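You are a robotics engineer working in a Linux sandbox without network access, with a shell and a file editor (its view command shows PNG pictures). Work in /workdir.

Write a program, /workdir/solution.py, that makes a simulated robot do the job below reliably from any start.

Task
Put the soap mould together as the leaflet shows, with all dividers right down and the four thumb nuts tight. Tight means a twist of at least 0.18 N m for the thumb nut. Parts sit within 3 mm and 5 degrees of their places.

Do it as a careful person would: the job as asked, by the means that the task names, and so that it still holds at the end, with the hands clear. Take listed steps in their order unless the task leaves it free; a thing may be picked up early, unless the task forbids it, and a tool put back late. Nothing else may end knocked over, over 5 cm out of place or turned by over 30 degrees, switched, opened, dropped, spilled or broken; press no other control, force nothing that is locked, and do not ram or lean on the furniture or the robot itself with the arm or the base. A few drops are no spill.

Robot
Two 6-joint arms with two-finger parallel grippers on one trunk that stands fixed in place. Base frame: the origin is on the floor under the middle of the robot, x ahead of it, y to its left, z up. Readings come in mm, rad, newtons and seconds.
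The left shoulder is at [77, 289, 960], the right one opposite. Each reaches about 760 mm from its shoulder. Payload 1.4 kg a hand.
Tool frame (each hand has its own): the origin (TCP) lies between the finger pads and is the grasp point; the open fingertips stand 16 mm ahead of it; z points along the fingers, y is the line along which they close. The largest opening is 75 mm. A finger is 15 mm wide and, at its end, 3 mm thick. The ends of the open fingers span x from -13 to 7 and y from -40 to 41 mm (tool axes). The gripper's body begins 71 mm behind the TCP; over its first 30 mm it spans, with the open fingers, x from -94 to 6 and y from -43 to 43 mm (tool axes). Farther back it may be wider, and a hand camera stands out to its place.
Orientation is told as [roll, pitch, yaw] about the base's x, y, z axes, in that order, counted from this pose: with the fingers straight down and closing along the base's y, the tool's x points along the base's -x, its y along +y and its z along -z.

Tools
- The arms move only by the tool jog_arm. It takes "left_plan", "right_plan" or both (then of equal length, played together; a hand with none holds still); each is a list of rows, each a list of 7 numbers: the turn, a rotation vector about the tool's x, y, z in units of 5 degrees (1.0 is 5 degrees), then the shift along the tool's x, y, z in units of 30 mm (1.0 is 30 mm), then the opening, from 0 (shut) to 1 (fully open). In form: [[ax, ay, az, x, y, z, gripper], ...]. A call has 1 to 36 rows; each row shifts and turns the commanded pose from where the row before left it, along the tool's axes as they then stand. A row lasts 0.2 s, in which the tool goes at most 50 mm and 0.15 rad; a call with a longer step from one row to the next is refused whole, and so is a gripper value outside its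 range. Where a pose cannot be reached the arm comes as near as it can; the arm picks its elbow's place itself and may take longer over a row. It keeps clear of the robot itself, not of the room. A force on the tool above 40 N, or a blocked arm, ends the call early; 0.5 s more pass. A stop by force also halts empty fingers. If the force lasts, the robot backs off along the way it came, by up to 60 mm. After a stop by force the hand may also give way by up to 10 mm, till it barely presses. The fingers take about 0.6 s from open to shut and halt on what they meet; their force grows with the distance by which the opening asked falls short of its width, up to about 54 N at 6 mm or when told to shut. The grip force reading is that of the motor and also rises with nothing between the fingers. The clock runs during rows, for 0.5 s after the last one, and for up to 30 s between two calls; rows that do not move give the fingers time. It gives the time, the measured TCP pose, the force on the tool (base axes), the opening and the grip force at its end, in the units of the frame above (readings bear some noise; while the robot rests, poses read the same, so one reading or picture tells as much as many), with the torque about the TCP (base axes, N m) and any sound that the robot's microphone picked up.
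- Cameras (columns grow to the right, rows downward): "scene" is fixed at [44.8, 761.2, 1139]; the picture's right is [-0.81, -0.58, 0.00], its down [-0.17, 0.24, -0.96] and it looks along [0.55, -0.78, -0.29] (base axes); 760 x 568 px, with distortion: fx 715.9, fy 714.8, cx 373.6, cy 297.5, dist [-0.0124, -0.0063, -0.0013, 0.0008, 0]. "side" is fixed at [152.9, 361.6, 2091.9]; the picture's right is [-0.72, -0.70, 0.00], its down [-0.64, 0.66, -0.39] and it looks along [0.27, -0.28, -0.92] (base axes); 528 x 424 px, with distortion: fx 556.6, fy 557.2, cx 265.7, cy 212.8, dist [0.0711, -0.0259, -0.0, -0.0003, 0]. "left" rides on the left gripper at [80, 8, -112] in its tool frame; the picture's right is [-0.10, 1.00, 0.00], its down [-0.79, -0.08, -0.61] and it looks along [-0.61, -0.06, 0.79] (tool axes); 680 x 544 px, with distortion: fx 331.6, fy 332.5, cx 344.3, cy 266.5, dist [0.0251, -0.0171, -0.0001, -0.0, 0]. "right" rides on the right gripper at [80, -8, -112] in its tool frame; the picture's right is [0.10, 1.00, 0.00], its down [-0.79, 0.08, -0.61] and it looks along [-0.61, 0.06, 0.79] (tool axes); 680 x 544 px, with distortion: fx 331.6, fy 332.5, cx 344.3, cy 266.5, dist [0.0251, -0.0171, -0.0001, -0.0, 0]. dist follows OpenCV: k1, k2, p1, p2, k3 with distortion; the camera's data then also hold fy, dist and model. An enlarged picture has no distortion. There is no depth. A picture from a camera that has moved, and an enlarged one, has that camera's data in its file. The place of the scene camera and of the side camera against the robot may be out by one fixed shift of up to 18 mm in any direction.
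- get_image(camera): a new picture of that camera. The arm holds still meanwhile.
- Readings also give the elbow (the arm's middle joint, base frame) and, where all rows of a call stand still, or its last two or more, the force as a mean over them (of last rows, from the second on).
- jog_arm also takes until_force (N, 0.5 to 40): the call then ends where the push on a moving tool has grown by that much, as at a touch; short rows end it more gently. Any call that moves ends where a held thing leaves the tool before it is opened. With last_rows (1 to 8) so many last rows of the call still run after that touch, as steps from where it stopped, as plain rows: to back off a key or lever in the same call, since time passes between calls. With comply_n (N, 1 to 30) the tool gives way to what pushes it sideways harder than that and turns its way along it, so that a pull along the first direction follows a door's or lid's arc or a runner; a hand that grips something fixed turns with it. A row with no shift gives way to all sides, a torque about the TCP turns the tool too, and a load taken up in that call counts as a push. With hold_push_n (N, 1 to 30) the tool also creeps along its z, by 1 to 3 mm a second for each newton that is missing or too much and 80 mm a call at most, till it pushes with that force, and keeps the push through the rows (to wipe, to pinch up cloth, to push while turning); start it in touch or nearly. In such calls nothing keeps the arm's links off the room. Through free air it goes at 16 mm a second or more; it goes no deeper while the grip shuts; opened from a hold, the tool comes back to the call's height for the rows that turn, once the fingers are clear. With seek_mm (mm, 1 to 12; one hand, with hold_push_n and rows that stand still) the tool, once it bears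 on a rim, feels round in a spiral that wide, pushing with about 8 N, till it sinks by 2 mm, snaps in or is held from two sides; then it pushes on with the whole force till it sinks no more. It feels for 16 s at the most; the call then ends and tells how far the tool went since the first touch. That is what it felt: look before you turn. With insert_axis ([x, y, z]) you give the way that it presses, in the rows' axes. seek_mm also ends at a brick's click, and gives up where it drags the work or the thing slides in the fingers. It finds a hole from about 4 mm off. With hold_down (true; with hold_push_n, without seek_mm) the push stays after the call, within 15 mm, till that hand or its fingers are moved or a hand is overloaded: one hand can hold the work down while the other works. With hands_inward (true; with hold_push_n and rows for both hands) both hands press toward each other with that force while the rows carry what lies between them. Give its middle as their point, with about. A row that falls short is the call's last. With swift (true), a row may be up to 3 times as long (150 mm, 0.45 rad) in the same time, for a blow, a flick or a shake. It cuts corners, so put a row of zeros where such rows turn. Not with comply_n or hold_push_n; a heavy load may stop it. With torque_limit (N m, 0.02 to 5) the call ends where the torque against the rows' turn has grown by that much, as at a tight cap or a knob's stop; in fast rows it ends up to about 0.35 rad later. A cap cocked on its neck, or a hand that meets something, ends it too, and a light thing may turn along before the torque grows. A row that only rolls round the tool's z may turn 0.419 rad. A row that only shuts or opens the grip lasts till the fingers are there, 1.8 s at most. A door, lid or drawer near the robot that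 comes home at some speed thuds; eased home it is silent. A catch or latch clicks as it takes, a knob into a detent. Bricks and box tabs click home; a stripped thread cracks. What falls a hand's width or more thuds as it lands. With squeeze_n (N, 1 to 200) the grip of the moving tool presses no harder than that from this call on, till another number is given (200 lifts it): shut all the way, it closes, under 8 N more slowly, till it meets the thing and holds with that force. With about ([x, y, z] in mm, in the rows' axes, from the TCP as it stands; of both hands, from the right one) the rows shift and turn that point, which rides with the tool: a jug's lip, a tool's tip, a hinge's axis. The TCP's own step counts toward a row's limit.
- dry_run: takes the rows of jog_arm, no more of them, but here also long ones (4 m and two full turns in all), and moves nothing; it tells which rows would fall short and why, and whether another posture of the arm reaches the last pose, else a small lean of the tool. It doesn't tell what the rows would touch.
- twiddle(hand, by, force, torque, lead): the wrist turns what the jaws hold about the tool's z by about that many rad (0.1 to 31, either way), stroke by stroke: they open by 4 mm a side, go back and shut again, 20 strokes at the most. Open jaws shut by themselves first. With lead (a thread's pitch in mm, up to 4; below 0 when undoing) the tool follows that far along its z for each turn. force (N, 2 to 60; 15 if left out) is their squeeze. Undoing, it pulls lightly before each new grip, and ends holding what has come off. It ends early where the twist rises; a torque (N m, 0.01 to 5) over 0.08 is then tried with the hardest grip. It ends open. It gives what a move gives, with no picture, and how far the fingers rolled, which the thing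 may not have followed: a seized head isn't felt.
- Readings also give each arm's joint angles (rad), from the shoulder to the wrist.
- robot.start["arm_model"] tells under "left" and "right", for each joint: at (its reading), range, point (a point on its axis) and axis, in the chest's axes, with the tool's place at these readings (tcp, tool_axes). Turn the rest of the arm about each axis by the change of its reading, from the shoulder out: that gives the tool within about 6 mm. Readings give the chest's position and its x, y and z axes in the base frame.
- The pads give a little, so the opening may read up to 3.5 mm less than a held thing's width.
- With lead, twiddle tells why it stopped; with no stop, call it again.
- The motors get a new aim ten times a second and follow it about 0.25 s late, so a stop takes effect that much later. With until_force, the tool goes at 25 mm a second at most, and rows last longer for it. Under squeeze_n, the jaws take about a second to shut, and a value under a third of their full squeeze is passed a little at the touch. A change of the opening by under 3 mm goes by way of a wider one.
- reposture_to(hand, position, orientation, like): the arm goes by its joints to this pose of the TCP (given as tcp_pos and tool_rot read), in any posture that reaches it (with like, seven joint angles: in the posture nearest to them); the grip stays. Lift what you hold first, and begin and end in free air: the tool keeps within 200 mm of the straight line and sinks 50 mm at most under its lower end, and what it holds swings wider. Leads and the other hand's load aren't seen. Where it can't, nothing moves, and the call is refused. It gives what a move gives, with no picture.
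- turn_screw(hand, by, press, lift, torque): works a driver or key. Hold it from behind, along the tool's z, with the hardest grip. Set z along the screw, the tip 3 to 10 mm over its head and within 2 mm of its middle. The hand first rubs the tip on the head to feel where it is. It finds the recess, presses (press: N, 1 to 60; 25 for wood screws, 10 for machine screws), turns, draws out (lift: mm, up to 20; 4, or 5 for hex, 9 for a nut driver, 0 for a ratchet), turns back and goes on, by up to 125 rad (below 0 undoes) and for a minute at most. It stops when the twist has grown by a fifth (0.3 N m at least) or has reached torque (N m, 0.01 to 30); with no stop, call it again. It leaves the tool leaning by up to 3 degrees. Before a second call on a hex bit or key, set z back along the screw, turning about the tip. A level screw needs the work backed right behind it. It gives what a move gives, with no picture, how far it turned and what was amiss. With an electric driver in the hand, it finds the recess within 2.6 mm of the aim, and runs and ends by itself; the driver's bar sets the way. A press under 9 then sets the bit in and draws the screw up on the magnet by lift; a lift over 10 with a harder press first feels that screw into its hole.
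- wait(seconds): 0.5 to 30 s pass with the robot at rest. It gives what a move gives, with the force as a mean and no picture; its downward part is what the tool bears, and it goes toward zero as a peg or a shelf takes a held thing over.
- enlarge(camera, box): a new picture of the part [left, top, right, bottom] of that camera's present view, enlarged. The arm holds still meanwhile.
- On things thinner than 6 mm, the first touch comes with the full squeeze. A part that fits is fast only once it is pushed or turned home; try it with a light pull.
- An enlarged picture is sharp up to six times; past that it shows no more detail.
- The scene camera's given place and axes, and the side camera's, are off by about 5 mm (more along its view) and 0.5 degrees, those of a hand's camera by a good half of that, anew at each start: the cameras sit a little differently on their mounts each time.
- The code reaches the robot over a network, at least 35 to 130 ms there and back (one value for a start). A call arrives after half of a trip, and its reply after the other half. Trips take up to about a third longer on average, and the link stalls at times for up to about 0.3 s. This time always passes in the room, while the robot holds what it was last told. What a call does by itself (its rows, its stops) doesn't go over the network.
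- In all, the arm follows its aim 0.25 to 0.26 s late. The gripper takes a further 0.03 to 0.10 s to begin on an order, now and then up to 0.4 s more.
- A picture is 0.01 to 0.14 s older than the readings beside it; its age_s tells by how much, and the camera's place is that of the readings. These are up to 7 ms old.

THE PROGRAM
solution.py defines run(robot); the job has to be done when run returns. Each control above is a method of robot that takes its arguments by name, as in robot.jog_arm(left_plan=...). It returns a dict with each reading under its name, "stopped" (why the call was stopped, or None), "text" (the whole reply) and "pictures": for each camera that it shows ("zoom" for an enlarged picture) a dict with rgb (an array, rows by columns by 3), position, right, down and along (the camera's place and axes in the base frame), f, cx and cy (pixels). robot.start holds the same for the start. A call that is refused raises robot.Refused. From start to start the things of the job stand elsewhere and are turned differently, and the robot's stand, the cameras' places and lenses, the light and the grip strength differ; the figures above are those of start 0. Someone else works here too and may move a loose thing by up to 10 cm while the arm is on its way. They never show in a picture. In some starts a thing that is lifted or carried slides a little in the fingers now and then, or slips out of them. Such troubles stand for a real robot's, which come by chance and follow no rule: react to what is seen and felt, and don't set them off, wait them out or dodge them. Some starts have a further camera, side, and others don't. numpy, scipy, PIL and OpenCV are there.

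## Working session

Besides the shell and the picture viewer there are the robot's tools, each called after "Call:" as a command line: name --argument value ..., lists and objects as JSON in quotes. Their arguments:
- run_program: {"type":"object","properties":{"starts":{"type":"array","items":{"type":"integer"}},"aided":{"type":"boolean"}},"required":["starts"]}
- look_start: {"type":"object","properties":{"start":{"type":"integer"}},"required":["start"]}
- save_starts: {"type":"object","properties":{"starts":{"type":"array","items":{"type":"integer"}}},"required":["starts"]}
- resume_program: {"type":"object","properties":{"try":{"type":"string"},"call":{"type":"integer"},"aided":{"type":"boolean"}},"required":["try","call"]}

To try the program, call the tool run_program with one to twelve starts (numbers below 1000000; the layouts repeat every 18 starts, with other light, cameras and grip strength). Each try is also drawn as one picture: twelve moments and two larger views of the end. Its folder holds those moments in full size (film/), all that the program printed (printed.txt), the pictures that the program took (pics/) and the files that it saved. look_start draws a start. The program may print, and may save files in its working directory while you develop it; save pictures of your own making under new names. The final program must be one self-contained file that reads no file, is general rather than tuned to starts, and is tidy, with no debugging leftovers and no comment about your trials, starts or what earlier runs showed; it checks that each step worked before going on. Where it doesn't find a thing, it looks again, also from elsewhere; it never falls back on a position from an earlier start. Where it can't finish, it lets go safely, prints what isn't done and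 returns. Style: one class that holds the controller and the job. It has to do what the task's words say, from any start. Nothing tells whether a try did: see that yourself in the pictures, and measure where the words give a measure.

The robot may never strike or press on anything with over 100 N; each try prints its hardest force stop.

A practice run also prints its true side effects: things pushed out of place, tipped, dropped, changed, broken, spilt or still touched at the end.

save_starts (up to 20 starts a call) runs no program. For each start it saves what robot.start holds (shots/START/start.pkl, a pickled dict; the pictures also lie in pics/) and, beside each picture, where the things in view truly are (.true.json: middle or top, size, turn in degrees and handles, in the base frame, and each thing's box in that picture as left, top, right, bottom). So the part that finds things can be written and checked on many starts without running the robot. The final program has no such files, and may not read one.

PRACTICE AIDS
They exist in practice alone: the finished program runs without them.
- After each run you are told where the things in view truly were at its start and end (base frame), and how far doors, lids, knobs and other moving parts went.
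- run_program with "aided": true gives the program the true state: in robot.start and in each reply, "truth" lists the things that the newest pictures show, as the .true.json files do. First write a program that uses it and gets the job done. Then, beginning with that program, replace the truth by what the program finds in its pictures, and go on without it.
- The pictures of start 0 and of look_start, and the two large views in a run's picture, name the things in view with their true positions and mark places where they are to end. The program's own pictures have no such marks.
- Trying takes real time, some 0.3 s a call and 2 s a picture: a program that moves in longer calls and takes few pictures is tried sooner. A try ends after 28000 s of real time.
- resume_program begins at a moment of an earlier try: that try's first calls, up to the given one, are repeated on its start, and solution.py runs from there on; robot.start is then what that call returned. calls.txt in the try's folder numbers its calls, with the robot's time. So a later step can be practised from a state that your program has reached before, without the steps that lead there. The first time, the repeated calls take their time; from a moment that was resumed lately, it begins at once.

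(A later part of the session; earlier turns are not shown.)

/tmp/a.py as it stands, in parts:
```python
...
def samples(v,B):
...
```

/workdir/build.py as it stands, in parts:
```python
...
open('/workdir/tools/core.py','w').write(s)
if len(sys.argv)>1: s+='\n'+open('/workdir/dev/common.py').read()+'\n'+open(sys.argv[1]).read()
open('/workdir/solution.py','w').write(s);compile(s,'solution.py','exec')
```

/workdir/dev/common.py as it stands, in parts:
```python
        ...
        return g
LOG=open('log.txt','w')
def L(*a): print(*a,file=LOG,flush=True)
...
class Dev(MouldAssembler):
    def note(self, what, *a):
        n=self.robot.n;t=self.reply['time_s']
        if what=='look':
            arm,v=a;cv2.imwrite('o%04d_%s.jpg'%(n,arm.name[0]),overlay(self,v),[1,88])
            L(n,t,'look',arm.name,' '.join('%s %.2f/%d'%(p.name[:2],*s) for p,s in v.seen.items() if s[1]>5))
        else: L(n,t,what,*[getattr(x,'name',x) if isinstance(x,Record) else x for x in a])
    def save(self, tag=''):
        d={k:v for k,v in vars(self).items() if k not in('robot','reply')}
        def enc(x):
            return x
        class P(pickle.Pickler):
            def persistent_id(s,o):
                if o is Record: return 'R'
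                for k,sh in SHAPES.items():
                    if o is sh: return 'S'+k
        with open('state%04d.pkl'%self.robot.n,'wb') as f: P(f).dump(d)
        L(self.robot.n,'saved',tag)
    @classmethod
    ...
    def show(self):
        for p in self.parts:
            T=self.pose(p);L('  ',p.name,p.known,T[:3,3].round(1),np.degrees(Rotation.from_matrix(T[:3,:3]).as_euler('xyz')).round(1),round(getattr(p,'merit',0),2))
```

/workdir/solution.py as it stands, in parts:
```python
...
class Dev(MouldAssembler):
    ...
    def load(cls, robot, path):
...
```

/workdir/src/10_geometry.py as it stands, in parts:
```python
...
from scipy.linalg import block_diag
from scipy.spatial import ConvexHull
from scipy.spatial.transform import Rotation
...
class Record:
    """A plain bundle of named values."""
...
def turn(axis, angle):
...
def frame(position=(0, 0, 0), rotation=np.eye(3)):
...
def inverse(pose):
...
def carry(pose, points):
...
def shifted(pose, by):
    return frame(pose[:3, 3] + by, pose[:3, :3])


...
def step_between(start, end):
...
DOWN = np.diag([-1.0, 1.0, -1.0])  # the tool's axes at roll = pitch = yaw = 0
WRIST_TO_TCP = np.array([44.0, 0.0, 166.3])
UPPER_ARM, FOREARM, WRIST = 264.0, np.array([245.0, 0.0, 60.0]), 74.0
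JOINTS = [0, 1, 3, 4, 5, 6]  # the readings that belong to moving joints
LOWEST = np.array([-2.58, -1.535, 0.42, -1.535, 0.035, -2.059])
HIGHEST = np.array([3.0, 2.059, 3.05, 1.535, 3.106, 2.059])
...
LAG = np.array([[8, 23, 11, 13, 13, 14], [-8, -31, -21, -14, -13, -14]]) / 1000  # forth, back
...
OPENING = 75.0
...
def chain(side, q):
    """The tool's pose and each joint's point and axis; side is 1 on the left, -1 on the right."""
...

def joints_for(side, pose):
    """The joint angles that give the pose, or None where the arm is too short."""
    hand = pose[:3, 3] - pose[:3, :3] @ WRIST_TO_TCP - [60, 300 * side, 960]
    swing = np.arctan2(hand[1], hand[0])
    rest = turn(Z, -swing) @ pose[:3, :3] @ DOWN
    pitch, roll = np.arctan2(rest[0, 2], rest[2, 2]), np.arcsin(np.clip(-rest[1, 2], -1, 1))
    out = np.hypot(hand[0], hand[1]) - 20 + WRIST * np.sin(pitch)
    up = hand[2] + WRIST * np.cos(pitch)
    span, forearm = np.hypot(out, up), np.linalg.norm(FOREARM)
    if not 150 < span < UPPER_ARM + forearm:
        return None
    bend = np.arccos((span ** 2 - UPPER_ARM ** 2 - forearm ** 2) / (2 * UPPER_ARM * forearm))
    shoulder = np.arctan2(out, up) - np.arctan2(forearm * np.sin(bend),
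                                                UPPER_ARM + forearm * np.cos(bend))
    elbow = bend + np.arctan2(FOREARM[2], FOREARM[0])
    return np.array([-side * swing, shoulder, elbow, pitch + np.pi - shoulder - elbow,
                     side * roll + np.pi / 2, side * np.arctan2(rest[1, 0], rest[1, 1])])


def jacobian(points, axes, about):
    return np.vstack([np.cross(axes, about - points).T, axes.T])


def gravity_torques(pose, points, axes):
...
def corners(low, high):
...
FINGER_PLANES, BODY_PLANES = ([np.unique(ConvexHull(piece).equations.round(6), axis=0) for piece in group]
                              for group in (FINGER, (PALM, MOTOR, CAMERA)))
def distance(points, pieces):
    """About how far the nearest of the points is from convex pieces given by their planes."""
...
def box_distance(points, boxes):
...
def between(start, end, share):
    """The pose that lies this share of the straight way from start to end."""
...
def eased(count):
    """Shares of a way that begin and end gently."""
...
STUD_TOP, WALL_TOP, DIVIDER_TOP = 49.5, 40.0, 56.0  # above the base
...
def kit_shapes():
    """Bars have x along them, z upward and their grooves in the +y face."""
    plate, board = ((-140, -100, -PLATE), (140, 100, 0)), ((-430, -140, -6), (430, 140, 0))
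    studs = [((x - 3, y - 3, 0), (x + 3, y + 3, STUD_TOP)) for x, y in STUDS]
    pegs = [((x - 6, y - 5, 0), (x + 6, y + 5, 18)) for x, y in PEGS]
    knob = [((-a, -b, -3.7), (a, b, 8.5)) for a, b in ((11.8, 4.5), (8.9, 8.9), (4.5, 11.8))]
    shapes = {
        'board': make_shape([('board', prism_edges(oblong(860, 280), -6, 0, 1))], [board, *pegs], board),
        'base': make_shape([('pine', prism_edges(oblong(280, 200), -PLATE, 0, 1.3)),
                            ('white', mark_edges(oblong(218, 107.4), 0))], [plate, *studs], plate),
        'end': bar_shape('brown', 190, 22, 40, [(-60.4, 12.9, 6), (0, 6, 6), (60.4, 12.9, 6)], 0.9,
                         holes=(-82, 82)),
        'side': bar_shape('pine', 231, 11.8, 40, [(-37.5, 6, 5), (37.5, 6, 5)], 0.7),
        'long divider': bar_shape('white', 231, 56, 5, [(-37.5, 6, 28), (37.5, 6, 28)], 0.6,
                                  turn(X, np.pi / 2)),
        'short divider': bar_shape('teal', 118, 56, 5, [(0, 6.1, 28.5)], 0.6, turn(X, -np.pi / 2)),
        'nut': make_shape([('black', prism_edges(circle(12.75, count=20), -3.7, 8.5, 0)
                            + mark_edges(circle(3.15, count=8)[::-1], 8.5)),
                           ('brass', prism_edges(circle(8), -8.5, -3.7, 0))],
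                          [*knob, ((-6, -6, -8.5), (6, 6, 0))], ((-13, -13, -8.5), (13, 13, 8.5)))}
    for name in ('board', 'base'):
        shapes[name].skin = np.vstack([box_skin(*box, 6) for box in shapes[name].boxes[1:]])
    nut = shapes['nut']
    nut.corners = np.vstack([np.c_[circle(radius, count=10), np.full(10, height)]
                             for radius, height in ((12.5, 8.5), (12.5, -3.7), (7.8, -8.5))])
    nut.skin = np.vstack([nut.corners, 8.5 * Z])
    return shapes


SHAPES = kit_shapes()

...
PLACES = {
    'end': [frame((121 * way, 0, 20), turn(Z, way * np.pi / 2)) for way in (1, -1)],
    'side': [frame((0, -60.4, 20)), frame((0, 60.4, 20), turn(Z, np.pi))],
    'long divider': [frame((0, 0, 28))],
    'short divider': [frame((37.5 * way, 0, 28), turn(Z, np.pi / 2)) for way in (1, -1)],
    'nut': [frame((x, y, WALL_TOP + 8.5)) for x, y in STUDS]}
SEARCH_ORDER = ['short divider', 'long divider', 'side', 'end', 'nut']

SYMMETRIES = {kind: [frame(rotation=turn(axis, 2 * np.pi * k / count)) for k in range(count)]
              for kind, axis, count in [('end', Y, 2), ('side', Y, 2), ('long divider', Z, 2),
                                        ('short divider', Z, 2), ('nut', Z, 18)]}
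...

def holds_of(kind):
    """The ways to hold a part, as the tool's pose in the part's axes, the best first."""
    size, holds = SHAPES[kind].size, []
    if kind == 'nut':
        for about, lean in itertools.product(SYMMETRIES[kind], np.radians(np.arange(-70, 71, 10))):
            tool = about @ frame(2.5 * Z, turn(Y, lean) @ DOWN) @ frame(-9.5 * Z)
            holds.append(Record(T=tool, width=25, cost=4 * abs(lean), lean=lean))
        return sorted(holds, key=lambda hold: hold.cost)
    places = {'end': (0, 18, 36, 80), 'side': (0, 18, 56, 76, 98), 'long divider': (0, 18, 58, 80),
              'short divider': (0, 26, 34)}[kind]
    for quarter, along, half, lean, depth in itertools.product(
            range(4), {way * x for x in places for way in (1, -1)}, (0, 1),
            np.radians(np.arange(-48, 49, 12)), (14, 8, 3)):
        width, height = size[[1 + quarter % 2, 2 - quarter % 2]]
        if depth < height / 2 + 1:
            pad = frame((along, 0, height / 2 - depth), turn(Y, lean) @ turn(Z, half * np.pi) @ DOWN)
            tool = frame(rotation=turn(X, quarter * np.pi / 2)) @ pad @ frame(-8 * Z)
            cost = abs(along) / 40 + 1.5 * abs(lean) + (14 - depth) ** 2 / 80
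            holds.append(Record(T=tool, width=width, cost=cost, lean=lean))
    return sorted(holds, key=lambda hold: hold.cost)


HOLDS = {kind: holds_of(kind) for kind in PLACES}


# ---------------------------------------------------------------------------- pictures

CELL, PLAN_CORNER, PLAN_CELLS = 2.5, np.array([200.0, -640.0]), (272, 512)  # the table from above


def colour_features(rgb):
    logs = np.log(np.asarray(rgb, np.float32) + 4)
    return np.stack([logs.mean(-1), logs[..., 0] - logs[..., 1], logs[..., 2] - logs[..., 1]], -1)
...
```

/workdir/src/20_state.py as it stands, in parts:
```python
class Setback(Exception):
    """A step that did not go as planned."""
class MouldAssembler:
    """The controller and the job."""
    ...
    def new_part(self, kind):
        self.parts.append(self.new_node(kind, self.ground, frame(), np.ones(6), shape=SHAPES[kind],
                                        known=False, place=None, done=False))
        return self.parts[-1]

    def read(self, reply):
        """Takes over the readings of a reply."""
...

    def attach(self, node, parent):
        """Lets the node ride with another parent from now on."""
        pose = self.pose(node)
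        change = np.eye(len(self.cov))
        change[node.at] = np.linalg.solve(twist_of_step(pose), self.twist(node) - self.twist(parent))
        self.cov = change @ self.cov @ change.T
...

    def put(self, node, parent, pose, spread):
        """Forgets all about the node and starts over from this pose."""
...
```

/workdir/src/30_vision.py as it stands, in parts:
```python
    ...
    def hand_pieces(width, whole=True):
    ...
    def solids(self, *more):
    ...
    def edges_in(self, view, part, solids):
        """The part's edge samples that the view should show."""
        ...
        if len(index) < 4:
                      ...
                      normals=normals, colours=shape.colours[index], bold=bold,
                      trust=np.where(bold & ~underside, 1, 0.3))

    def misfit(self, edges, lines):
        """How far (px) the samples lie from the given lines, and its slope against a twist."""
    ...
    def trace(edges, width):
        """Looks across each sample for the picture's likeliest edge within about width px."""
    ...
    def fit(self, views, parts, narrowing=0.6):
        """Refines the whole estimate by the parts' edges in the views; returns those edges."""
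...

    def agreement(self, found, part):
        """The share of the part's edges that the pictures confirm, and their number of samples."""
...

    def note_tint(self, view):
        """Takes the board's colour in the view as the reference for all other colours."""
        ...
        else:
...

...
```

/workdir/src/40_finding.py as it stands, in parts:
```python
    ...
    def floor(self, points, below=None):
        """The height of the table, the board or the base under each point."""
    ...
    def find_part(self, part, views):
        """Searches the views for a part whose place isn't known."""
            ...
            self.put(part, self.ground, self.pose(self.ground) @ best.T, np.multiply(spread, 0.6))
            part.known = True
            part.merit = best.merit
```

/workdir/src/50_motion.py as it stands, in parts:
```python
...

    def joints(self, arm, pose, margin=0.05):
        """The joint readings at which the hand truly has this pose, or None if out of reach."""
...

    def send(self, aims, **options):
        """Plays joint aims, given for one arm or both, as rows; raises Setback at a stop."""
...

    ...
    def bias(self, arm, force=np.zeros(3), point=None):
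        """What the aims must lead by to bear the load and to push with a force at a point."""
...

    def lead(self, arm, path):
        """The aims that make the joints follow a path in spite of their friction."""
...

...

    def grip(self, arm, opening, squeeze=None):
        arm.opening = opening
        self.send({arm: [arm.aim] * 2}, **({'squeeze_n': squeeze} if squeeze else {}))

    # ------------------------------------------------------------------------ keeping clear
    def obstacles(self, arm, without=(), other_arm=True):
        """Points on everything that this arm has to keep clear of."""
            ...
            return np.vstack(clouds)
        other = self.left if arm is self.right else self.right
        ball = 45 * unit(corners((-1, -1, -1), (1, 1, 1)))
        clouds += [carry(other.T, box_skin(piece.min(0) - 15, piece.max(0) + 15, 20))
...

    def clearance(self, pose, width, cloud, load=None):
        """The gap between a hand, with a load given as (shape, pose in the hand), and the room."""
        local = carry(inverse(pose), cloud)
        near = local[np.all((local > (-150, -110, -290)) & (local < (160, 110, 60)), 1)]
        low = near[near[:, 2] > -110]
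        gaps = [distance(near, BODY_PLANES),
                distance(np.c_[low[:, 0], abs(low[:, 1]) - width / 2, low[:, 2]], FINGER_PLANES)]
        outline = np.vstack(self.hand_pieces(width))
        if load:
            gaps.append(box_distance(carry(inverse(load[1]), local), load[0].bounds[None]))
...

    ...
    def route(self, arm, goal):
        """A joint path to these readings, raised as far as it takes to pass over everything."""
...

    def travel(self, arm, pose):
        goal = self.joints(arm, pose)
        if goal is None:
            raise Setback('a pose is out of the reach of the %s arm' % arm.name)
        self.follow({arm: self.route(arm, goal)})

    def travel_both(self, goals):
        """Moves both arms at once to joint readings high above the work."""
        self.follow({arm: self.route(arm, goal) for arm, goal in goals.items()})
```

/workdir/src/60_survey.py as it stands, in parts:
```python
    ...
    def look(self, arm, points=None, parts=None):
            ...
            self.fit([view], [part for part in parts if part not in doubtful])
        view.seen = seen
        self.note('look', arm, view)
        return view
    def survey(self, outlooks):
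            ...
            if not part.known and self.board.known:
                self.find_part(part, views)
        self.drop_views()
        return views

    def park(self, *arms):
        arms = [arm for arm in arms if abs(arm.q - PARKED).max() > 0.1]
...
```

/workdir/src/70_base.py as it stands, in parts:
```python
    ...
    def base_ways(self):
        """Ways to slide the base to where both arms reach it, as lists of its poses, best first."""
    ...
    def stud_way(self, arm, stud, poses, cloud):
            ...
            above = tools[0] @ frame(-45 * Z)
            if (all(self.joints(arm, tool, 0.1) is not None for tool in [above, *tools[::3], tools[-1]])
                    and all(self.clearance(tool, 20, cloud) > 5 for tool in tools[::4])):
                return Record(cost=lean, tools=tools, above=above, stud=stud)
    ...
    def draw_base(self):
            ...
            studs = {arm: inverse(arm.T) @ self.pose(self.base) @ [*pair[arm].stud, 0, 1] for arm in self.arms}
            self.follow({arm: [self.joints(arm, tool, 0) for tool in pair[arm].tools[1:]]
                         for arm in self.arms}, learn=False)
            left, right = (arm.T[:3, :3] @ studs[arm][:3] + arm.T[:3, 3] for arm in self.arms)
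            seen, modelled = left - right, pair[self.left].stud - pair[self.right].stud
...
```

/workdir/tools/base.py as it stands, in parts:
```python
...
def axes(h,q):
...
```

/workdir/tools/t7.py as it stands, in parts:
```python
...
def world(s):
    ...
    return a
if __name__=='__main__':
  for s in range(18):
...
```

View /workdir/v/m.jpg

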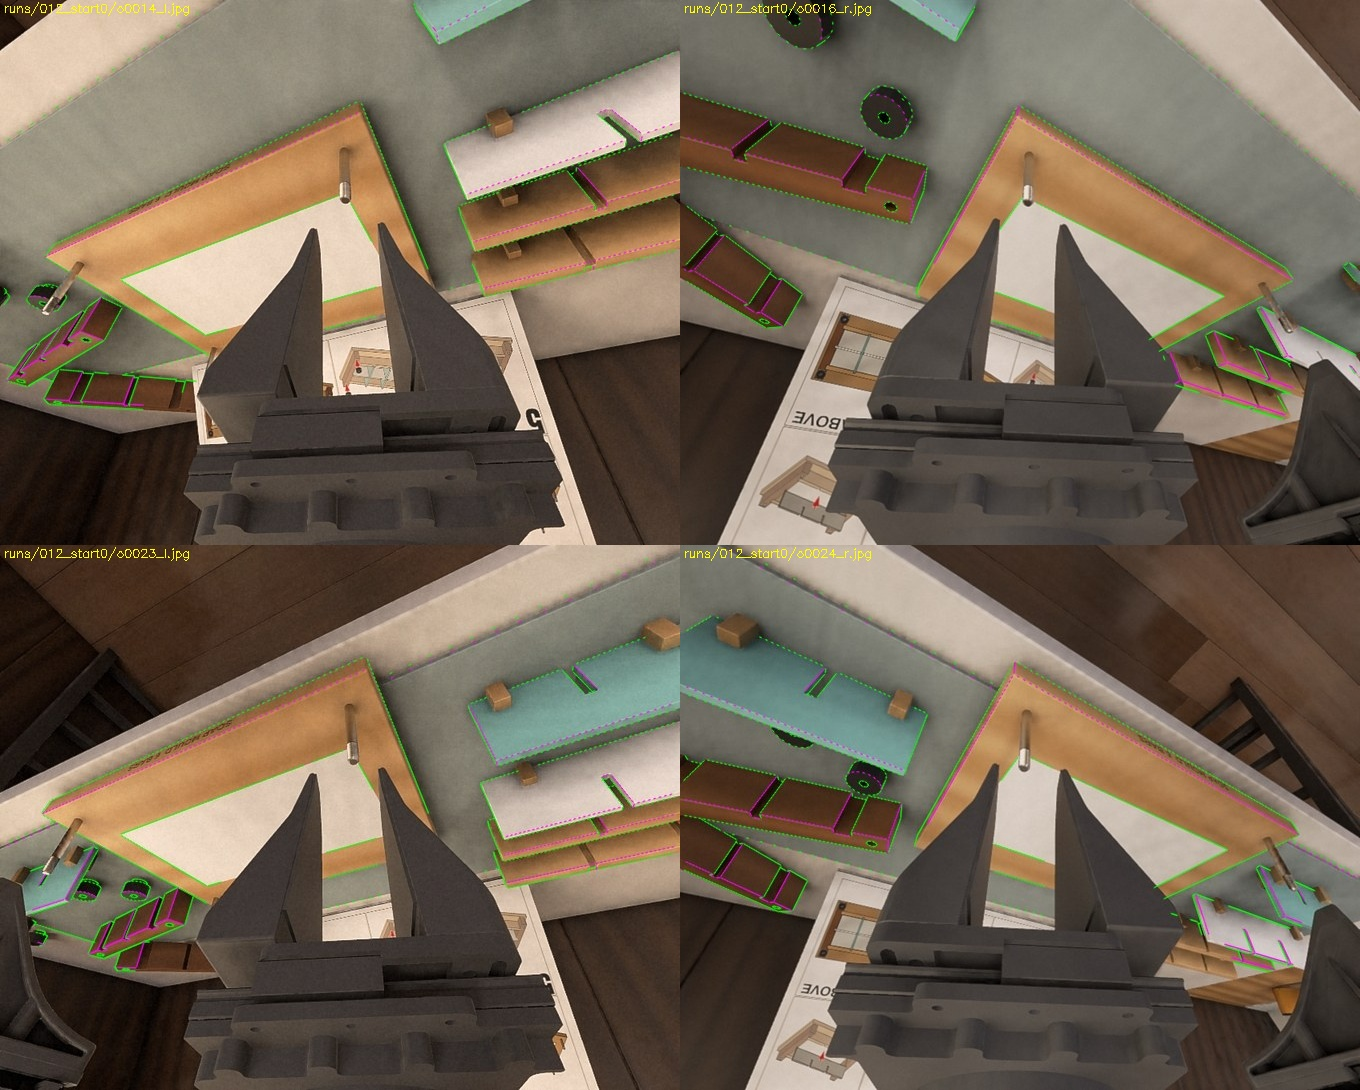

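```bash
cd /workdir && cat > tools/t8.py <<'EOF'
from off import *
L=pickle.load(open('runs/009_start0/log.pkl','rb'))
for e in L[:3]: print({k:(v if k!='r' else '..') for k,v in e.items()})
EOF
python3 tools/t8.py | cut -c1-900; sed -n 1,200p runs/009_start0/solution.py | tail -40; ls runs
```

```text
{'kind': 'jog', 'cmd': {'left': array([[  -0.97,   -0.  ,    0.26,  320.  ],
       [  -0.  ,    1.  ,    0.  ,  310.  ],
       [  -0.26,    0.  ,   -0.97, 1040.  ],
       [   0.  ,    0.  ,    0.  ,    1.  ]]), 'right': array([[  -1.  ,   -0.01,   -0.  ,  301.3 ],
       [  -0.01,    1.  ,    0.02, -142.4 ],
       [   0.  ,    0.02,   -1.  ,  963.5 ],
       [   0.  ,    0.  ,    0.  ,    1.  ]])}, 'r': '..', 'pics': {}, 'hand': 'left', 'qc': array([-0.04, -0.09,  1.66,  1.31,  1.56, -0.04])}
{'kind': 'jog', 'cmd': {'left': array([[  -0.97,   -0.  ,    0.26,  320.  ],
       [  -0.  ,    1.  ,    0.  ,  310.  ],
       [  -0.26,    0.  ,   -0.97, 1040.  ],
       [   0.  ,    0.  ,    0.  ,    1.  ]]), 'right': array([[  -0.97,   -0.  ,    0.26,  320.  ],
       [  -0.  ,    1.  ,    0.  , -310.  ],
       [  -0.26,    0.  ,   -0.97, 1040.  ],
       [   0.  ,    0.  ,    0.  ,    1.  ]])}, 'r': '..', 'pics': {}, 'hand': 'right', 'qc': array([-0.04, -0.09,  1.66,  1.31,  1.56, -0.04])}
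{'kind': 'jog', 'cmd': {'left': array([[  -0.93,    0.26,    0.25,  330.  ],
       [   0.25,    0.97,   -0.07,  120.  ],
       [  -0.26,   -0.  ,   -0.97, 1040.  ],
       [   0.  ,    0.  ,    0.  ,    1.  ]]), 'right': array([[  -0.97,   -0.  ,    0.26,  320.  ],
       [  -0.  ,    1.  ,    0.  , -310.  ],
       [  -0.26,    0.  ,   -0.97, 1040.  ],
       [   0.  ,    0.  ,    0.  ,    1.  ]])}, 'r': '..', 'pics': {}, 'hand': 'left', 'qc': array([0.59, 0.16, 1.4 , 1.33, 1.65, 0.32])}
        for B in Ts: rows+=rows_to(A,B,d.g[h],45,.14);A=B
        if len(rows)==n:break
        n+=1
    rows+=[[0,0,0,0,0,0,d.g[h]]]*k.pop('still',0)
    for i in range(0,len(rows),36): r=d.r.jog_arm(**{h+'_plan':rows[i:i+36]},**k)
    d.cmd[h]=Ts[-1]; d.last=r; d.rec('jog',r,hand=h,qc=q)
    if r['stopped']: print('STOP',r['stopped'])
    return r
def axes(h,q):
    "joint points and axes in base frame"
    s=SG[h];p=q[1]+q[2]+q[3]-np.pi;A=Rz(-s*q[0]);o=np.array([60,300*s,960.])
    p2=o+A@[20,0,0];p3=p2+A@Ry(q[1])@[0,0,264];p4=p3+A@Ry(q[1]+q[2]-np.pi/2)@[245,0,60];p5=p4+A@Ry(p)@[0,0,-74]
    R=A@Ry(p)@Rx(s*(q[4]-np.pi/2))
    return np.array([o,p2,p3,p4,p5,p5]),np.array([[0,0,-s],A[:,1],A[:,1],A[:,1],s*A@Ry(p)[:,0],s*R[:,2]])
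def grav(h,q):
    P,A=axes(h,q);T=fk(h,q)
    C=[(P[1]+P[2])/2,(P[2]+P[3])/2,(P[3]+P[4])/2,P[4],tf_(T,[-44,0,-100])];m=[1.47,.98,.47,.4,.9];tau=np.zeros(6)
    for j in range(1,6):
        for k in range(j-1,5): tau[j]+=A[j]@np.cross(C[k]-P[j],[0,0,-9.81*m[k]])/1000
    return tau
def tf_(T,p): return T[:3,:3]@p+T[:3,3]
np.set_printoptions(suppress=True,linewidth=200,precision=1)
def path(d,h,Q,**k):
    rows=[];A=d.cmd[h]
    for q in Q: B=fk(h,q);rows+=rows_to(A,B,d.g[h],45,.14);A=B
    r=d.r.jog_arm(**{h+'_plan':rows},**k);d.cmd[h]=A;d.last=r;d.rec('jog',r,hand=h,qc=Q[-1]);return r
def qm(d,h): return np.array(d.last[h+'_joint angles'])[J]
SURVEY=[((330,120,1040),(0,-15,-15)),((380,190,960),(0,-5,-60)),((370,70,970),(-15,-12,25)),((420,370,1020),(0,-20,10)),((290,360,1000),(0,5,35)),((400,250,990),(-12,-12,50)),((320,310,1040),(0,-15,0))]
def run(robot):
    d=Dev(robot)
    def P(h,k):
        p,a=SURVEY[k];s=SG[h];return ik(h,mk([p[0],p[1]*s,p[2]],[a[0]*s,a[1],a[2]*s]))
    for h in SG: goq(d,h,P(h,-1),g=0)
    for h in SG:
        for k in range(len(SURVEY)):
            r=goq(d,h,P(h,k),still=2)
            if 'leant' in r['text'] or r['stopped']: print(h,k,r['text'][:200])
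            r=d.zoom(h,[0,0,680,420])
    print(r['pictures']['zoom']['rgb'].shape,r['pictures']['zoom']['f'])
    d.save()
002_start0
003_start0
004_start0
004_start14
004_start6
005_start14
006_start14
007_start14
008_start0
008_start4
009_start0
009_start1
009_start10
009_start11
009_start2
009_start3
009_start4
009_start5
009_start6
009_start7
009_start8
009_start9
010_start12
010_start13
010_start14
010_start15
010_start16
010_start17
011_start0
012_start0
```

```bash
cd /workdir && cat > tools/t8.py <<'EOF'
from off import *
import matplotlib
EOF
cat > tools/t8.py <<'EOF'
from off import *
R=[]
for run in sorted(glob.glob('runs/0[01][09]_start*')):
    L=pickle.load(open(run+'/log.pkl','rb'));last={}
    for e in L:
        if e['kind']!='jog': continue
        h=e['hand'];s=1 if h=='left' else -1;q=np.array(e['r'][h+'_joint angles'])[JOINTS]
        if h in last: R.append((int(run.split('start')[1]),s,e['qc']-q,e['qc']-last[h],gravity_torques(*chain(s,q))))
        last[h]=e['qc']
st=np.array([r[0]*2+(r[1]>0) for r in R]);E=np.array([r[2] for r in R])*1e3;D=np.array([r[3] for r in R]);G=np.array([r[4] for r in R])
for j in range(6):
    m=abs(D[:,j])>.06;sg=np.sign(D[m,j]);A=np.c_[np.ones(m.sum()),sg,G[m,j],sg*abs(G[m,j])]
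    c=np.linalg.lstsq(A,E[m,j],rcond=None)[0];res=E[m,j]-A@c
    print(j,m.sum(),'G',G[m,j].min().round(1),G[m,j].max().round(1),c,'res',res.std().round(1),'per arm mean sd',np.std([res[st[m]==k].mean() for k in set(st[m])]).round(1),'fric sd',np.std([(res*sg)[st[m]==k].mean() for k in set(st[m])]).round(1))
for j in (1,2):
  for k in (0,1,2,3,10,11): print(j,k,[(round(float(d),2),round(float(g),1),int(e)) for d,g,e in zip(D[st==k,j],G[st==k,j],E[st==k,j])])
EOF
python3 tools/t8.py
```

```text
0 252 G 0.0 0.0 [-0.63  4.1   0.    0.  ] res 4.4 per arm mean sd 1.4 fric sd 1.4
1 180 G 5.1 8.5 [ 9.33  5.17 -1.73  1.91] res 3.7 per arm mean sd 1.9 fric sd 1.7
2 180 G 5.4 6.1 [-60.28  67.61   9.66  -8.41] res 6.6 per arm mean sd 3.8 fric sd 2.8
3 216 G -0.1 0.6 [-0.81 10.9  -2.72  7.54] res 4.6 per arm mean sd 1.7 fric sd 2.0
4 144 G -0.0 0.0 [  0.67  13.49  15.95 -15.95] res 3.0 per arm mean sd 1.5 fric sd 2.1
5 252 G -0.0 0.0 [-0.4  14.77  0.   -0.  ] res 3.8 per arm mean sd 1.5 fric sd 1.7
1 0 [(0.25, 7.2, 8), (0.16, 8.4, 20), (-0.1, 8.3, -22), (-0.0, 8.2, -17), (-0.12, 6.7, -30), (-0.0, 7.2, -25), (-0.19, 5.2, -12)]
1 1 [(0.25, 7.1, 17), (0.16, 8.4, 20), (-0.1, 8.2, -18), (-0.0, 8.3, -24), (-0.12, 6.5, -16), (-0.0, 7.1, -11), (-0.19, 5.2, -15)]
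1 2 [(0.25, 7.1, 17), (0.16, 8.5, 13), (-0.1, 8.3, -23), (-0.0, 8.2, -21), (-0.12, 6.5, -15), (-0.0, 7.1, -11), (-0.19, 5.2, -12)]
1 3 [(0.25, 7.1, 15), (0.16, 8.5, 10), (-0.1, 8.3, -25), (-0.0, 8.3, -23), (-0.12, 6.6, -20), (-0.0, 7.2, -24), (-0.19, 5.2, -17)]
1 10 [(0.25, 7.2, 10), (0.16, 8.5, 11), (-0.1, 8.3, -25), (-0.0, 8.3, -28), (-0.12, 6.6, -20), (-0.0, 7.1, -20), (-0.19, 5.2, -17)]
1 11 [(0.25, 7.1, 24), (0.16, 8.3, 29), (-0.1, 8.3, -29), (-0.0, 8.3, -24), (-0.12, 6.5, -15), (-0.0, 7.2, -24), (-0.19, 5.2, -15)]
2 0 [(-0.26, 5.9, -16), (0.12, 5.7, 7), (0.12, 6.1, 8), (-0.22, 6.1, 2), (0.24, 5.5, 20), (0.03, 6.0, 5), (-0.02, 5.9, -2)]
2 1 [(-0.26, 5.9, -27), (0.12, 5.7, 11), (0.12, 6.1, 7), (-0.22, 6.1, -4), (0.24, 5.5, 13), (0.03, 6.0, 10), (-0.02, 5.9, -16)]
2 2 [(-0.26, 5.9, -25), (0.12, 5.7, 14), (0.12, 6.1, 14), (-0.22, 6.1, -13), (0.24, 5.5, 6), (0.03, 6.1, 10), (-0.02, 5.9, 4)]
2 3 [(-0.26, 5.8, -23), (0.12, 5.7, 16), (0.12, 6.1, 10), (-0.22, 6.1, -18), (0.24, 5.5, 9), (0.03, 6.0, 14), (-0.02, 5.9, -13)]
2 10 [(-0.26, 5.8, -11), (0.12, 5.7, 14), (0.12, 6.1, 12), (-0.22, 6.1, -2), (0.24, 5.5, 16), (0.03, 6.0, 15), (-0.02, 5.9, -8)]
2 11 [(-0.26, 5.8, -34), (0.12, 5.7, -4), (0.12, 6.1, 17), (-0.22, 6.1, -16), (0.24, 5.5, 7), (0.03, 6.0, 22), (-0.02, 5.9, -8)]
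```

```bash
cd /workdir && cp -r src bak/src_1520 && python3 - <<'EOF'
import re
p='src/10_geometry.py';s=open(p).read()
a=s.index('def joints_for');b=s.index('def jacobian')
s=s[:a]+'''def joints_for(side, pose):
    """The joint angles for a pose or an array of poses; NaN where the arm is too short."""
    hand = pose[..., :3, 3] - pose[..., :3, :3] @ WRIST_TO_TCP - [60, 300 * side, 960]
    x, y, z = np.moveaxis(hand, -1, 0)
    east, north, up = np.moveaxis(pose[..., :3, :3] @ DOWN, (-2, -1), (0, 1))
    swing = np.arctan2(y, x)
    ahead, across = (np.cos(swing) * a + np.sin(swing) * b for a, b in ((east, north), (north, -east)))
    pitch, roll = np.arctan2(ahead[2], up[2]), np.arcsin(np.clip(-across[2], -1, 1))
    out, height = np.hypot(x, y) - 20 + WRIST * np.sin(pitch), z + WRIST * np.cos(pitch)
    span, forearm = np.hypot(out, height), np.linalg.norm(FOREARM)
    span = np.where((150 < span) & (span < UPPER_ARM + forearm), span, np.nan)
    bend = np.arccos((span ** 2 - UPPER_ARM ** 2 - forearm ** 2) / (2 * UPPER_ARM * forearm))
    shoulder = np.arctan2(out, height) - np.arctan2(forearm * np.sin(bend),
                                                    UPPER_ARM + forearm * np.cos(bend))
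    elbow = bend + np.arctan2(FOREARM[2], FOREARM[0])
    return np.stack([-side * swing, shoulder, elbow, pitch + np.pi - shoulder - elbow,
                     side * roll + np.pi / 2, side * np.arctan2(across[0], across[1])], -1)


'''+s[b:]
s=s.replace('''    return frame(pose[:3, 3] + by, pose[:3, :3])
''','''    return frame(by) @ pose
''')
a=s.index('def holds_of');b=s.index('# ---------------------------------------------------------------------------- pictures')
s=s[:a]+'''def hand_gap(points, width):
    """The gap between points, given in the tool's axes, and a hand that is open this wide."""
    near = points[np.all((points > (-150, -110, -290)) & (points < (160, 110, 60)), 1)]
    low = near[near[:, 2] > -110]
    return min(distance(near, BODY_PLANES),
               distance(np.c_[low[:, 0], abs(low[:, 1]) - width / 2, low[:, 2]], FINGER_PLANES))


def nut_holds():
    for about, lean in itertools.product(SYMMETRIES['nut'], np.radians(np.arange(-75, 76, 15))):
        beyond = min(6.5, (7.5 - 8 * abs(np.sin(lean))) / np.cos(lean))
        pad = about @ frame(2.5 * Z, turn(Y, lean) @ DOWN) @ frame((beyond - 8) * Z)
        yield pad, 25, 2 * abs(lean + 0.26)


def bar_holds(kind):
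    shape = SHAPES[kind]
    places = {'end': (0, 18, 36, 80), 'side': (0, 18, 56, 76, 98), 'long divider': (0, 18, 58, 80),
              'short divider': (0, 26, 34)}[kind]
    for quarter, along, half, lean, depth in itertools.product(
            range(4), sorted({way * x for x in places for way in (1, -1)}), (0, 1),
            np.radians(np.arange(-48, 49, 12)), (13, 7, 2, -4)):
        width, height = shape.size[[1 + quarter % 2, 2 - quarter % 2]]
        if min(0, height - 15) <= depth < height - 8:
            pad = frame(rotation=turn(X, quarter * np.pi / 2)) @ frame(
                (along, 0, height / 2 - depth), turn(Y, lean) @ turn(Z, half * np.pi) @ DOWN)
            if distance(carry(inverse(pad), shape.skin[::7]) + 8 * Z, BODY_PLANES) > 6:
                yield pad, width, abs(along) / 50 + 1.5 * abs(lean) + (13 - depth) ** 2 / 80


def holds_of(kind):
    """The ways to hold a part, as the tool's poses in the part's axes.

    Where the arm is too short for a bar, the hand comes at it rolled about the bar's length.
    """
    pads, widths, costs = map(np.array, zip(*(nut_holds() if kind == 'nut' else bar_holds(kind))))
    rolls = np.radians(np.arange(-42, 43, 6) if kind != 'nut' else [0])
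    rolled = np.repeat(pads[:, None], len(rolls), 1)
    rolled[..., :3, :3] = np.array([turn(X, roll) for roll in rolls]) @ rolled[..., :3, :3]
    return Record(tools=pads @ frame(-8 * Z), rolled=rolled @ frame(-8 * Z), rolls=rolls,
                  widths=widths, costs=costs)


HOLDS = {kind: holds_of(kind) for kind in PLACES}


'''+s[b:]
s=s.replace('''    nut.skin = np.vstack([nut.corners, 8.5 * Z])
''','''    nut.skin = np.vstack([nut.corners, 8.5 * Z])
    for name, shape in shapes.items():  # the edges by which a part differs from itself turned over
        shape.flip = frame(4.8 * Z * (name == 'nut'), turn(X, np.pi))
        shape.detail = KDTree(shape.centres).query(carry(shape.flip, shape.centres))[0] > 2.2
''')
s=s.replace('import ConvexHull','import ConvexHull, KDTree')
s=s.replace('''SEARCH_ORDER =''','''GUIDES = {'side': 'end', 'long divider': 'end', 'short divider': 'side'}
GATES = {'end': [STUD_TOP], 'side': [WALL_TOP], 'long divider': [WALL_TOP],  # lifts where it can catch
         'short divider': [DIVIDER_TOP, WALL_TOP, 28], 'nut': [STUD_TOP - WALL_TOP]}
SEARCH_ORDER =''')
open(p,'w').write(s)

p='src/20_state.py';s=open(p).read()
s=s.replace('''    def attach(self, node, parent):
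        """Lets the node ride with another parent from now on."""
        pose = self.pose(node)
''','''    def attach(self, node, parent, turned=np.eye(4)):
        """Lets the node ride with another parent from now on, perhaps with other axes."""
        pose = self.pose(node) @ turned
''')
s=s.replace("known=False, place=None, done=False))","known=False, place=None, done=False, evidence=0))")
open(p,'w').write(s)

p='src/30_vision.py';s=open(p).read()
s=s.replace('''trust=np.where(bold & ~underside, 1, 0.3))''','''trust=np.where(bold & ~underside, 1, 0.3), detail=shape.detail[index])''')
a=s.index('    def agreement');b=s.index('    def note_tint')
s=s[:a]+'''    def marks(self, edges):
        """How well the picture confirms each sample, from 0 to 1."""
        miss = self.misfit(edges, edges.lines)[0] / (0.8 + edges.view.focal / 700)
        return (np.exp(-0.5 * miss ** 2) * np.minimum(1, 2.5 * edges.strength)
                * np.minimum(1, 0.3 + 4 * edges.alike))

    def agreement(self, found, part):
        """The share of the part's edges that the pictures confirm, and their number of samples."""
        found = [edges for edges in found if edges.part is part]
        count = sum(edges.trust.sum() for edges in found)
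        return float(sum(edges.trust @ self.marks(edges) for edges in found) / max(count, 1)), int(count)

    def weigh_flip(self, view, part):
        """Turns a part over if the pictures so far speak for its other side."""
        pose = part.T
        for part.T, sign in ((pose @ part.shape.flip, -1), (pose, 1)):
            edges = self.edges_in(view, part, self.solids())
            if edges is not None:
                self.trace(edges, 1.5)
                part.evidence += sign * (edges.trust * (self.marks(edges) - 0.45))[edges.detail].sum()
        if part.evidence < 0:
            self.attach(part, part.parent, part.shape.flip)
            part.evidence = -part.evidence
            self.note('flipped', part, part.evidence)

'''+s[b:]
open(p,'w').write(s)

p='src/40_finding.py';s=open(p).read()
s=s.replace('''            part.known = True
            part.merit = best.merit
''','''            part.known, part.evidence = True, 0
            self.note('found', part, round(best.merit, 2))
''')
open(p,'w').write(s)

p='src/50_motion.py';s=open(p).read()
a=s.index('    def joints(');b=s.index('    def send(')
s=s[:a]+'''    def joints(self, arm, pose):
        """The joint readings at which the hand truly has this pose."""
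        q = joints_for(arm.side, shifted(pose, -arm.errors[24:]))
        q = q - self.bend(arm, q, arm.slack) @ arm.errors
        if not np.all((q > LOWEST) & (q < HIGHEST)):
            raise Setback('a pose is out of the reach of the %s arm' % arm.name)
        return q

    def strain(self, arm, *tools):
        """How near poses, or arrays of them, bring the arm to its limits; infinite beyond."""
        q = joints_for(arm.side, shifted(np.array(tools), -arm.errors[24:])) - (arm.true_q - arm.q)
        margin = np.minimum(q - LOWEST, HIGHEST - q).min((0, -1))
        return np.where(margin > 0.07, 6 * np.maximum(0, 0.3 - margin), np.inf)

'''+s[b:]
a=s.index('    def lead(');b=s.index('    def grip(')
s=s[:a]+'''    def lead(self, arm, path, force):
        """The aims that make the joints follow a path in spite of their friction."""
        anchor, lag, aims = arm.q, arm.lag.mean(0), []
        for q in path:
            moved = abs(q - anchor) > 4e-4
            lag = np.where(moved, np.where(q > anchor, *arm.lag), lag)
            anchor = np.where(moved, q, anchor)
            aims.append(q + lag)
        return np.array(aims) + self.bias(arm, force)

    def follow(self, paths, learn=0.0, force=np.zeros(3), rest=1):
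        """Takes one arm or both along paths of joint readings; learns their lag in free air."""
        starts, count = {arm: arm.q for arm in paths}, max(map(len, paths.values()))
        self.send({arm: self.lead(arm, [*path, *[path[-1]] * (count - len(path) + rest)], force)
                   for arm, path in paths.items()})
        for arm, path in paths.items():
            last = path[-1] - path[len(path) // 2]
            sure = (abs(last) > 0.003) & (np.sign(last) * (arm.q - starts[arm]) > 0.004)
            change = np.where(sure, np.clip(path[-1] - arm.q, -0.015, 0.015), 0)
            self.note('follow', arm, path, starts[arm], learn)
            arm.lag = np.clip(arm.lag + learn * change * [last > 0, last < 0], LAG - 0.016, LAG + 0.016)

    def straight(self, arm, goal, speed):
        """The joint path for a straight way at a top speed in mm a row."""
        step = step_between(arm.T, goal)
        length = max(np.linalg.norm(step[:3]), 250 * np.linalg.norm(step[3:]))
        return [self.joints(arm, between(arm.T, goal, share)) for share in eased(1.5 * length / speed)]

    def line(self, arm, goal, speed=10, **options):
        self.follow({arm: self.straight(arm, goal, speed)}, **options)

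'''+s[b:]
s=s.replace('''        arm.opening = opening
        self.send({arm: [arm.aim] * 2}, **({'squeeze_n': squeeze} if squeeze else {}))
''','''        """Works the fingers while the arm rests slack where it is."""
        arm.opening = opening
        aim = arm.q + arm.lag.mean(0)
        self.send({arm: [aim] * 2}, **({'squeeze_n': squeeze} if squeeze else {}))
''')
s=s.replace('''        local = carry(inverse(pose), cloud)
        near = local[np.all((local > (-150, -110, -290)) & (local < (160, 110, 60)), 1)]
        low = near[near[:, 2] > -110]
        gaps = [distance(near, BODY_PLANES),
                distance(np.c_[low[:, 0], abs(low[:, 1]) - width / 2, low[:, 2]], FINGER_PLANES)]
        outline = np.vstack(self.hand_pieces(width))
''','''        local = carry(inverse(pose), cloud)
        gaps, outline = [hand_gap(local, width)], np.vstack(self.hand_pieces(width))
''')
a=s.index('    def travel(')
s=s[:a]+'''    def travel(self, arm, pose):
        self.follow({arm: self.route(arm, self.joints(arm, pose))})

    def travel_both(self, goals):
        """Moves both arms at once to joint readings high above the work."""
        self.follow({arm: self.route(arm, goal) for arm, goal in goals.items()})

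    def other(self, arm):
        return self.left if arm is self.right else self.right
'''
s=s.replace("other = self.left if arm is self.right else self.right\n        ball","other = self.other(arm)\n        ball")
open(p,'w').write(s)

p='src/60_survey.py';s=open(p).read()
s=s.replace('''        view.seen = seen
''','''        for part in parts:
            if part in self.kit and not part.done and seen[part][0] > 0.6:
                self.weigh_flip(view, part)
        view.seen = seen
''')
s=s.replace('''                self.find_part(part, views)
''','''                self.find_part(part, views)
                for view in views * part.known:
                    self.fit([view], [part])
                    self.weigh_flip(view, part)
''')
open(p,'w').write(s)

p='src/70_base.py';s=open(p).read()
s=s.replace('''            if (all(self.joints(arm, tool, 0.1) is not None for tool in [above, *tools[::3], tools[-1]])
''','''            if (self.strain(arm, above, *tools) < 1.2
''')
s=s.replace('''            self.follow({arm: [self.joints(arm, tool, 0) for tool in pair[arm].tools[1:]]
                         for arm in self.arms}, learn=False)
''','''            paths = {arm: [self.joints(arm, tool) for tool in pair[arm].tools[1:]] for arm in self.arms}
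            self.follow(paths)
            self.send({arm: np.linspace(arm.aim, arm.aim + np.clip(paths[arm][-1] - arm.q, -0.06, 0.06), 4)
                       for arm in self.arms})
''')
open(p,'w').write(s)

p='dev/common.py';s=open(p).read()
s=s.replace('''        else: L(n,t,what''','''        elif what=='follow':
            arm,path,start,learn=a;last=path[-1]-path[len(path)//2]
            FOLLOWS.append(dict(n=n,side=arm.side,path=np.array(path),start=start,q=arm.q,aim=arm.aim,lag=arm.lag.copy(),learn=learn,hold=arm.holding and arm.holding.name))
            try: d=chain(arm.side,path[-1])[0][:3,3]-chain(arm.side,arm.q)[0][:3,3]
            except: d=0
            L(n,t,'  go',arm.name[0],len(path),np.round((path[-1]-arm.q)*1e3).astype(int),np.round(last*1e3).astype(int),d.round(1))
        else: L(n,t,what''')
s=s.replace("LOG=open","FOLLOWS=[]\nLOG=open")
s=s.replace("        L(self.robot.n,'saved',tag)","        pickle.dump(FOLLOWS,open('follows.pkl','wb'));L(self.robot.n,'saved',tag)")
s=s.replace("round(getattr(p,'merit',0),2)","round(getattr(p,'evidence',0),1),'DONE'*p.done")
s=s.replace("' '.join('%s %.2f/%d'%(p.name[:2],*s) for p,s in v.seen.items() if s[1]>5))","' '.join('%s %.2f/%d'%(p.name[:2],*s) for p,s in v.seen.items() if s[1]>12 and (s[0]<.75 or p.parent in self.arms or p is self.base)))")
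open(p,'w').write(s)
EOF
cat > src/80_planning.py <<'EOF'

    # ------------------------------------------------------------------------ planning

    def opening_for(self, tool, width, cloud):
        """The opening with which the hand can come to this pose and leave it, or None."""
        for gap in (9, 6, 4):
            if all(self.clearance(tool @ frame(-back * Z), width + 2 * gap, cloud) > 2
                   for back in (0, 20, 45)):
                return min(width + 2 * gap, OPENING)
        return None

    def reach(self, arm, tools, rise):
        """The cost of coming down to tool poses from a height and of backing off from them."""
        costs = self.strain(arm, tools, tools @ frame(-45 * Z), shifted(tools, rise * Z))
        return np.where(tools[..., 2, 2] < -0.5, costs, np.inf)

    def placing_costs(self, arm, part, place, tools):
        """For each hold, the cost of fitting the part in its place and the symmetry it takes."""
        if part.name == 'nut':
            return self.screwing_costs(arm, place, tools)
        goals = self.pose(self.base) @ place @ np.array(SYMMETRIES[part.name])
        costs = 1.5 * self.reach(arm, goals[:, None] @ tools, GATES[part.name][0] + 30)
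        return costs.min(0), goals[costs.argmin(0)]

    def endings(self, part, place):
        """For each arm, the cost of each hold for fitting the part; infinite where it can't."""
        holds, endings = HOLDS[part.name], {}
        for arm in self.arms:
            cloud = self.obstacles(arm, [part], False)
            costs, goals = self.placing_costs(arm, part, place, holds.tools)
            endings[arm] = np.full(len(costs), np.inf)
            for index in cheapest(costs + holds.costs, 200):
                if self.clearance(goals[index] @ holds.tools[index], holds.widths[index] + 12, cloud) > 2:
                    endings[arm][index] = costs[index] + holds.costs[index]
        return endings

    def takes(self, arm, part, onward, count):
        """The best ways to pick the part up, given what each hold costs afterwards."""
        holds, cloud, found = HOLDS[part.name], self.obstacles(arm, [part], False), []
        tools = self.pose(part) @ holds.rolled
        costs = self.reach(arm, tools, 30) + 4 * abs(holds.rolls) + onward[:, None]
        for index, roll in cheapest(costs, 400):
            if all(take.index != index for take in found):
                width = holds.widths[index] + 14 * abs(holds.rolls[roll])
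                opening = self.opening_for(tools[index, roll], width, cloud)
                if opening:
                    found.append(Record(arm=arm, part=part, index=index, cost=costs[index, roll],
                                        on_part=holds.rolled[index, roll], roll=holds.rolls[roll],
                                        hold=holds.tools[index], width=holds.widths[index],
                                        opening=opening))
            if len(found) == count:
                break
        return found

    def spots(self, part):
        """Free and level poses on the board or the bare base where the part can wait upright."""
        cloud, size, poses = self.obstacles(self.left, [part], False), part.shape.size, []
        centres = carry(self.pose(self.board), np.mgrid[-330:331:30, -120:61:30, 0:1].reshape(3, -1).T)
        if all(other.name == 'end' for other in self.kit if other.done):
            on_base = carry(self.pose(self.base), np.mgrid[-70:71:35, -40:41:40, 0:1].reshape(3, -1).T)
            centres = np.vstack([centres, on_base])
        feet, around = (corners(-reach, reach)[::2] for reach in (0.35 * size + 5, 0.5 * size + 12))
        for centre in centres:
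            near = cloud[np.linalg.norm(cloud - centre, axis=1) < size[0] / 2 + 60]
            for angle in np.radians(np.arange(0, 360, 30)):
                pose = self.pose(self.base) @ frame(rotation=turn(Z, angle))
                pose[:3, 3] = centre + size[2] / 2 * Z
                if (np.all(abs(self.floor(carry(pose, feet)) - centre[2]) < 2)
                        and np.all(self.floor(carry(pose, around)) < centre[2] + 2)
                        and box_distance(carry(inverse(pose), near), part.shape.bounds[None]) > 14):
                    poses.append(pose)
        return np.array(poses).reshape(-1, 4, 4)

    def stopover(self, take, spots, endings):
        """The best spot to leave the part for a better hold, as (cost, pose, opening), or None."""
        holds, cloud = HOLDS[take.part.name], self.obstacles(take.arm, [take.part], False)
        if take.part.name != 'nut':
            spots = (spots[:, None] @ np.array(SYMMETRIES[take.part.name])).reshape(-1, 4, 4)
        seconds = [(arm, index) for arm in self.arms for index in cheapest(endings[arm], 24)]
        costs = np.array([endings[arm][index] + self.reach(arm, spots @ holds.tools[index], 30)
                          for arm, index in seconds]).reshape(len(seconds), len(spots))
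        costs = costs + self.reach(take.arm, spots @ take.hold, 30)
        for second, spot in cheapest(costs, 60):
            index = seconds[second][1]
            opening = self.opening_for(spots[spot] @ take.hold, take.width, cloud)
            if opening and self.opening_for(spots[spot] @ holds.tools[index], holds.widths[index], cloud):
                return costs[second, spot], spots[spot], opening
        return None

    def plan(self, parts, place):
        """The best way to pick up one of the parts, for its place or for a stop on the way."""
        endings, holds = self.endings(parts[0], place), HOLDS[parts[0].name]
        options = [take for part in parts for arm in self.arms
                   for take in self.takes(arm, part, endings[arm], 1)]
        for take in options:
            take.direct = True
        for part in parts:
            if min([take.cost for take in options], default=np.inf) > REGRIP:
                spots = self.spots(part)
                for take in [take for arm in self.arms
                             for take in self.takes(arm, part, REGRIP + holds.costs / 2, 5)]:
                    stop = self.stopover(take, spots, endings)
                    take.direct, take.cost = False, take.cost + (stop[0] if stop else np.inf)
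                    options.append(take)
        best = min(options, key=lambda take: take.cost, default=None)
        return best if best and best.cost < np.inf else None
EOF
python3 - <<'EOF'
p='/workdir/src/10_geometry.py';s=open(p).read()
s=s.replace('''HOLDS = {kind: holds_of(kind) for kind in PLACES}
''','''HOLDS = {kind: holds_of(kind) for kind in PLACES}
REGRIP = 2.0  # the cost of putting a part down on its way, against that of awkward holds


def cheapest(costs, count):
    """The indices of the lowest finite costs in an array."""
    order = np.argsort(costs, axis=None)[:count]
    order = order[np.isfinite(costs.flat[order])]
    return order if costs.ndim == 1 else zip(*np.unravel_index(order, costs.shape))
''')
open(p,'w').write(s)
EOF
cat > tools/t9.py <<'EOF'
from t7 import *
MouldAssembler.note=lambda *a:None
def desc(take):
    T=take.hold;pad=T@[0,0,8,1]
    return '%s x%.0f z%.0f lean%.0f roll%.0f op%.0f c%.1f'%(take.arm.name[0],pad[0],abs(pad[2]),np.degrees(np.arcsin(T[0,2])),np.degrees(take.roll),take.opening,take.cost)
def ready(s):
    a=world(s);a.put(a.base,a.ground,a.base_ways()[0][-1],np.ones(6));return a
if __name__=='__main__':
  for s in map(int,sys.argv[1:]):
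    a=ready(s);print('== layout',s,a.pose(a.base)[:2,3])
    for kind,places in PLACES.items():
        if kind=='nut' and not hasattr(a,'screwing_costs'): continue
        for place in places:
            t=time.time();out=[]
            for leg in range(4):
                parts=[p for p in a.kit if p.name==kind and not p.done];take=a.plan(parts,place)
                if take is None: out.append('NONE');p=parts[0];break
                out.append(desc(take));p=take.part
                if take.direct: break
                st=a.stopover(take,a.spots(p),a.endings(p,place));a.put(p,a.ground,st[1],np.ones(6));out.append('@%s'%st[1][:3,3].round())
            a.put(p,a.base,a.pose(a.base)@place,np.ones(6));p.done=True
            print('  ',kind,(a.pose(a.base)@place)[:2,3].round(),' | '.join(out),'%.1fs'%(time.time()-t),flush=True)
EOF
python3 build.py && cd tools && time python3 t9.py 0 1
```

```text
== layout 0 [479.19  14.69]
   end [ 481. -106.] r x0 z7 lean12 roll-6 op41 c0.7 0.3s
   end [477. 136.] r x-36 z7 lean48 roll-6 op41 c3.7 | @[438.  84. 782.] | l x0 z7 lean-12 roll0 op40 c0.3 1.5s
   side [419.  14.] l x0 z7 lean12 roll-6 op31 c0.7 0.5s
   side [540.  16.] l x0 z7 lean-36 roll-24 op36 c3.3 0.9s
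   long divider [479.  15.] l x0 z15 lean-24 roll0 op23 c0.6 0.6s
   short divider [480. -23.] r x26 z15 lean-12 roll0 op23 c0.8 0.5s
   short divider [479.  52.] l x-26 z15 lean12 roll0 op23 c0.8 0.4s
== layout 1 [431.  58.]
   end [431. -63.] r x0 z7 lean12 roll0 op40 c0.3 0.3s
   end [431. 179.] r x0 z7 lean48 roll0 op40 c2.6 | @[391. 128. 782.] | l x0 z7 lean0 roll0 op40 c0.0 1.4s
   side [371.  58.] l x0 z7 lean0 roll0 op30 c0.0 0.5s
   side [491.  58.] l x18 z7 lean-36 roll12 op33 c2.1 0.8s
   long divider [431.  58.] l x0 z15 lean-12 roll0 op23 c0.3 0.5s
   short divider [431.  20.] r x26 z15 lean-12 roll0 op23 c0.8 0.6s
   short divider [431.  96.] l x-34 z15 lean0 roll0 op23 c0.7 0.6s
real	0m10.746s
user	0m10.650s
sys	0m0.172s
```

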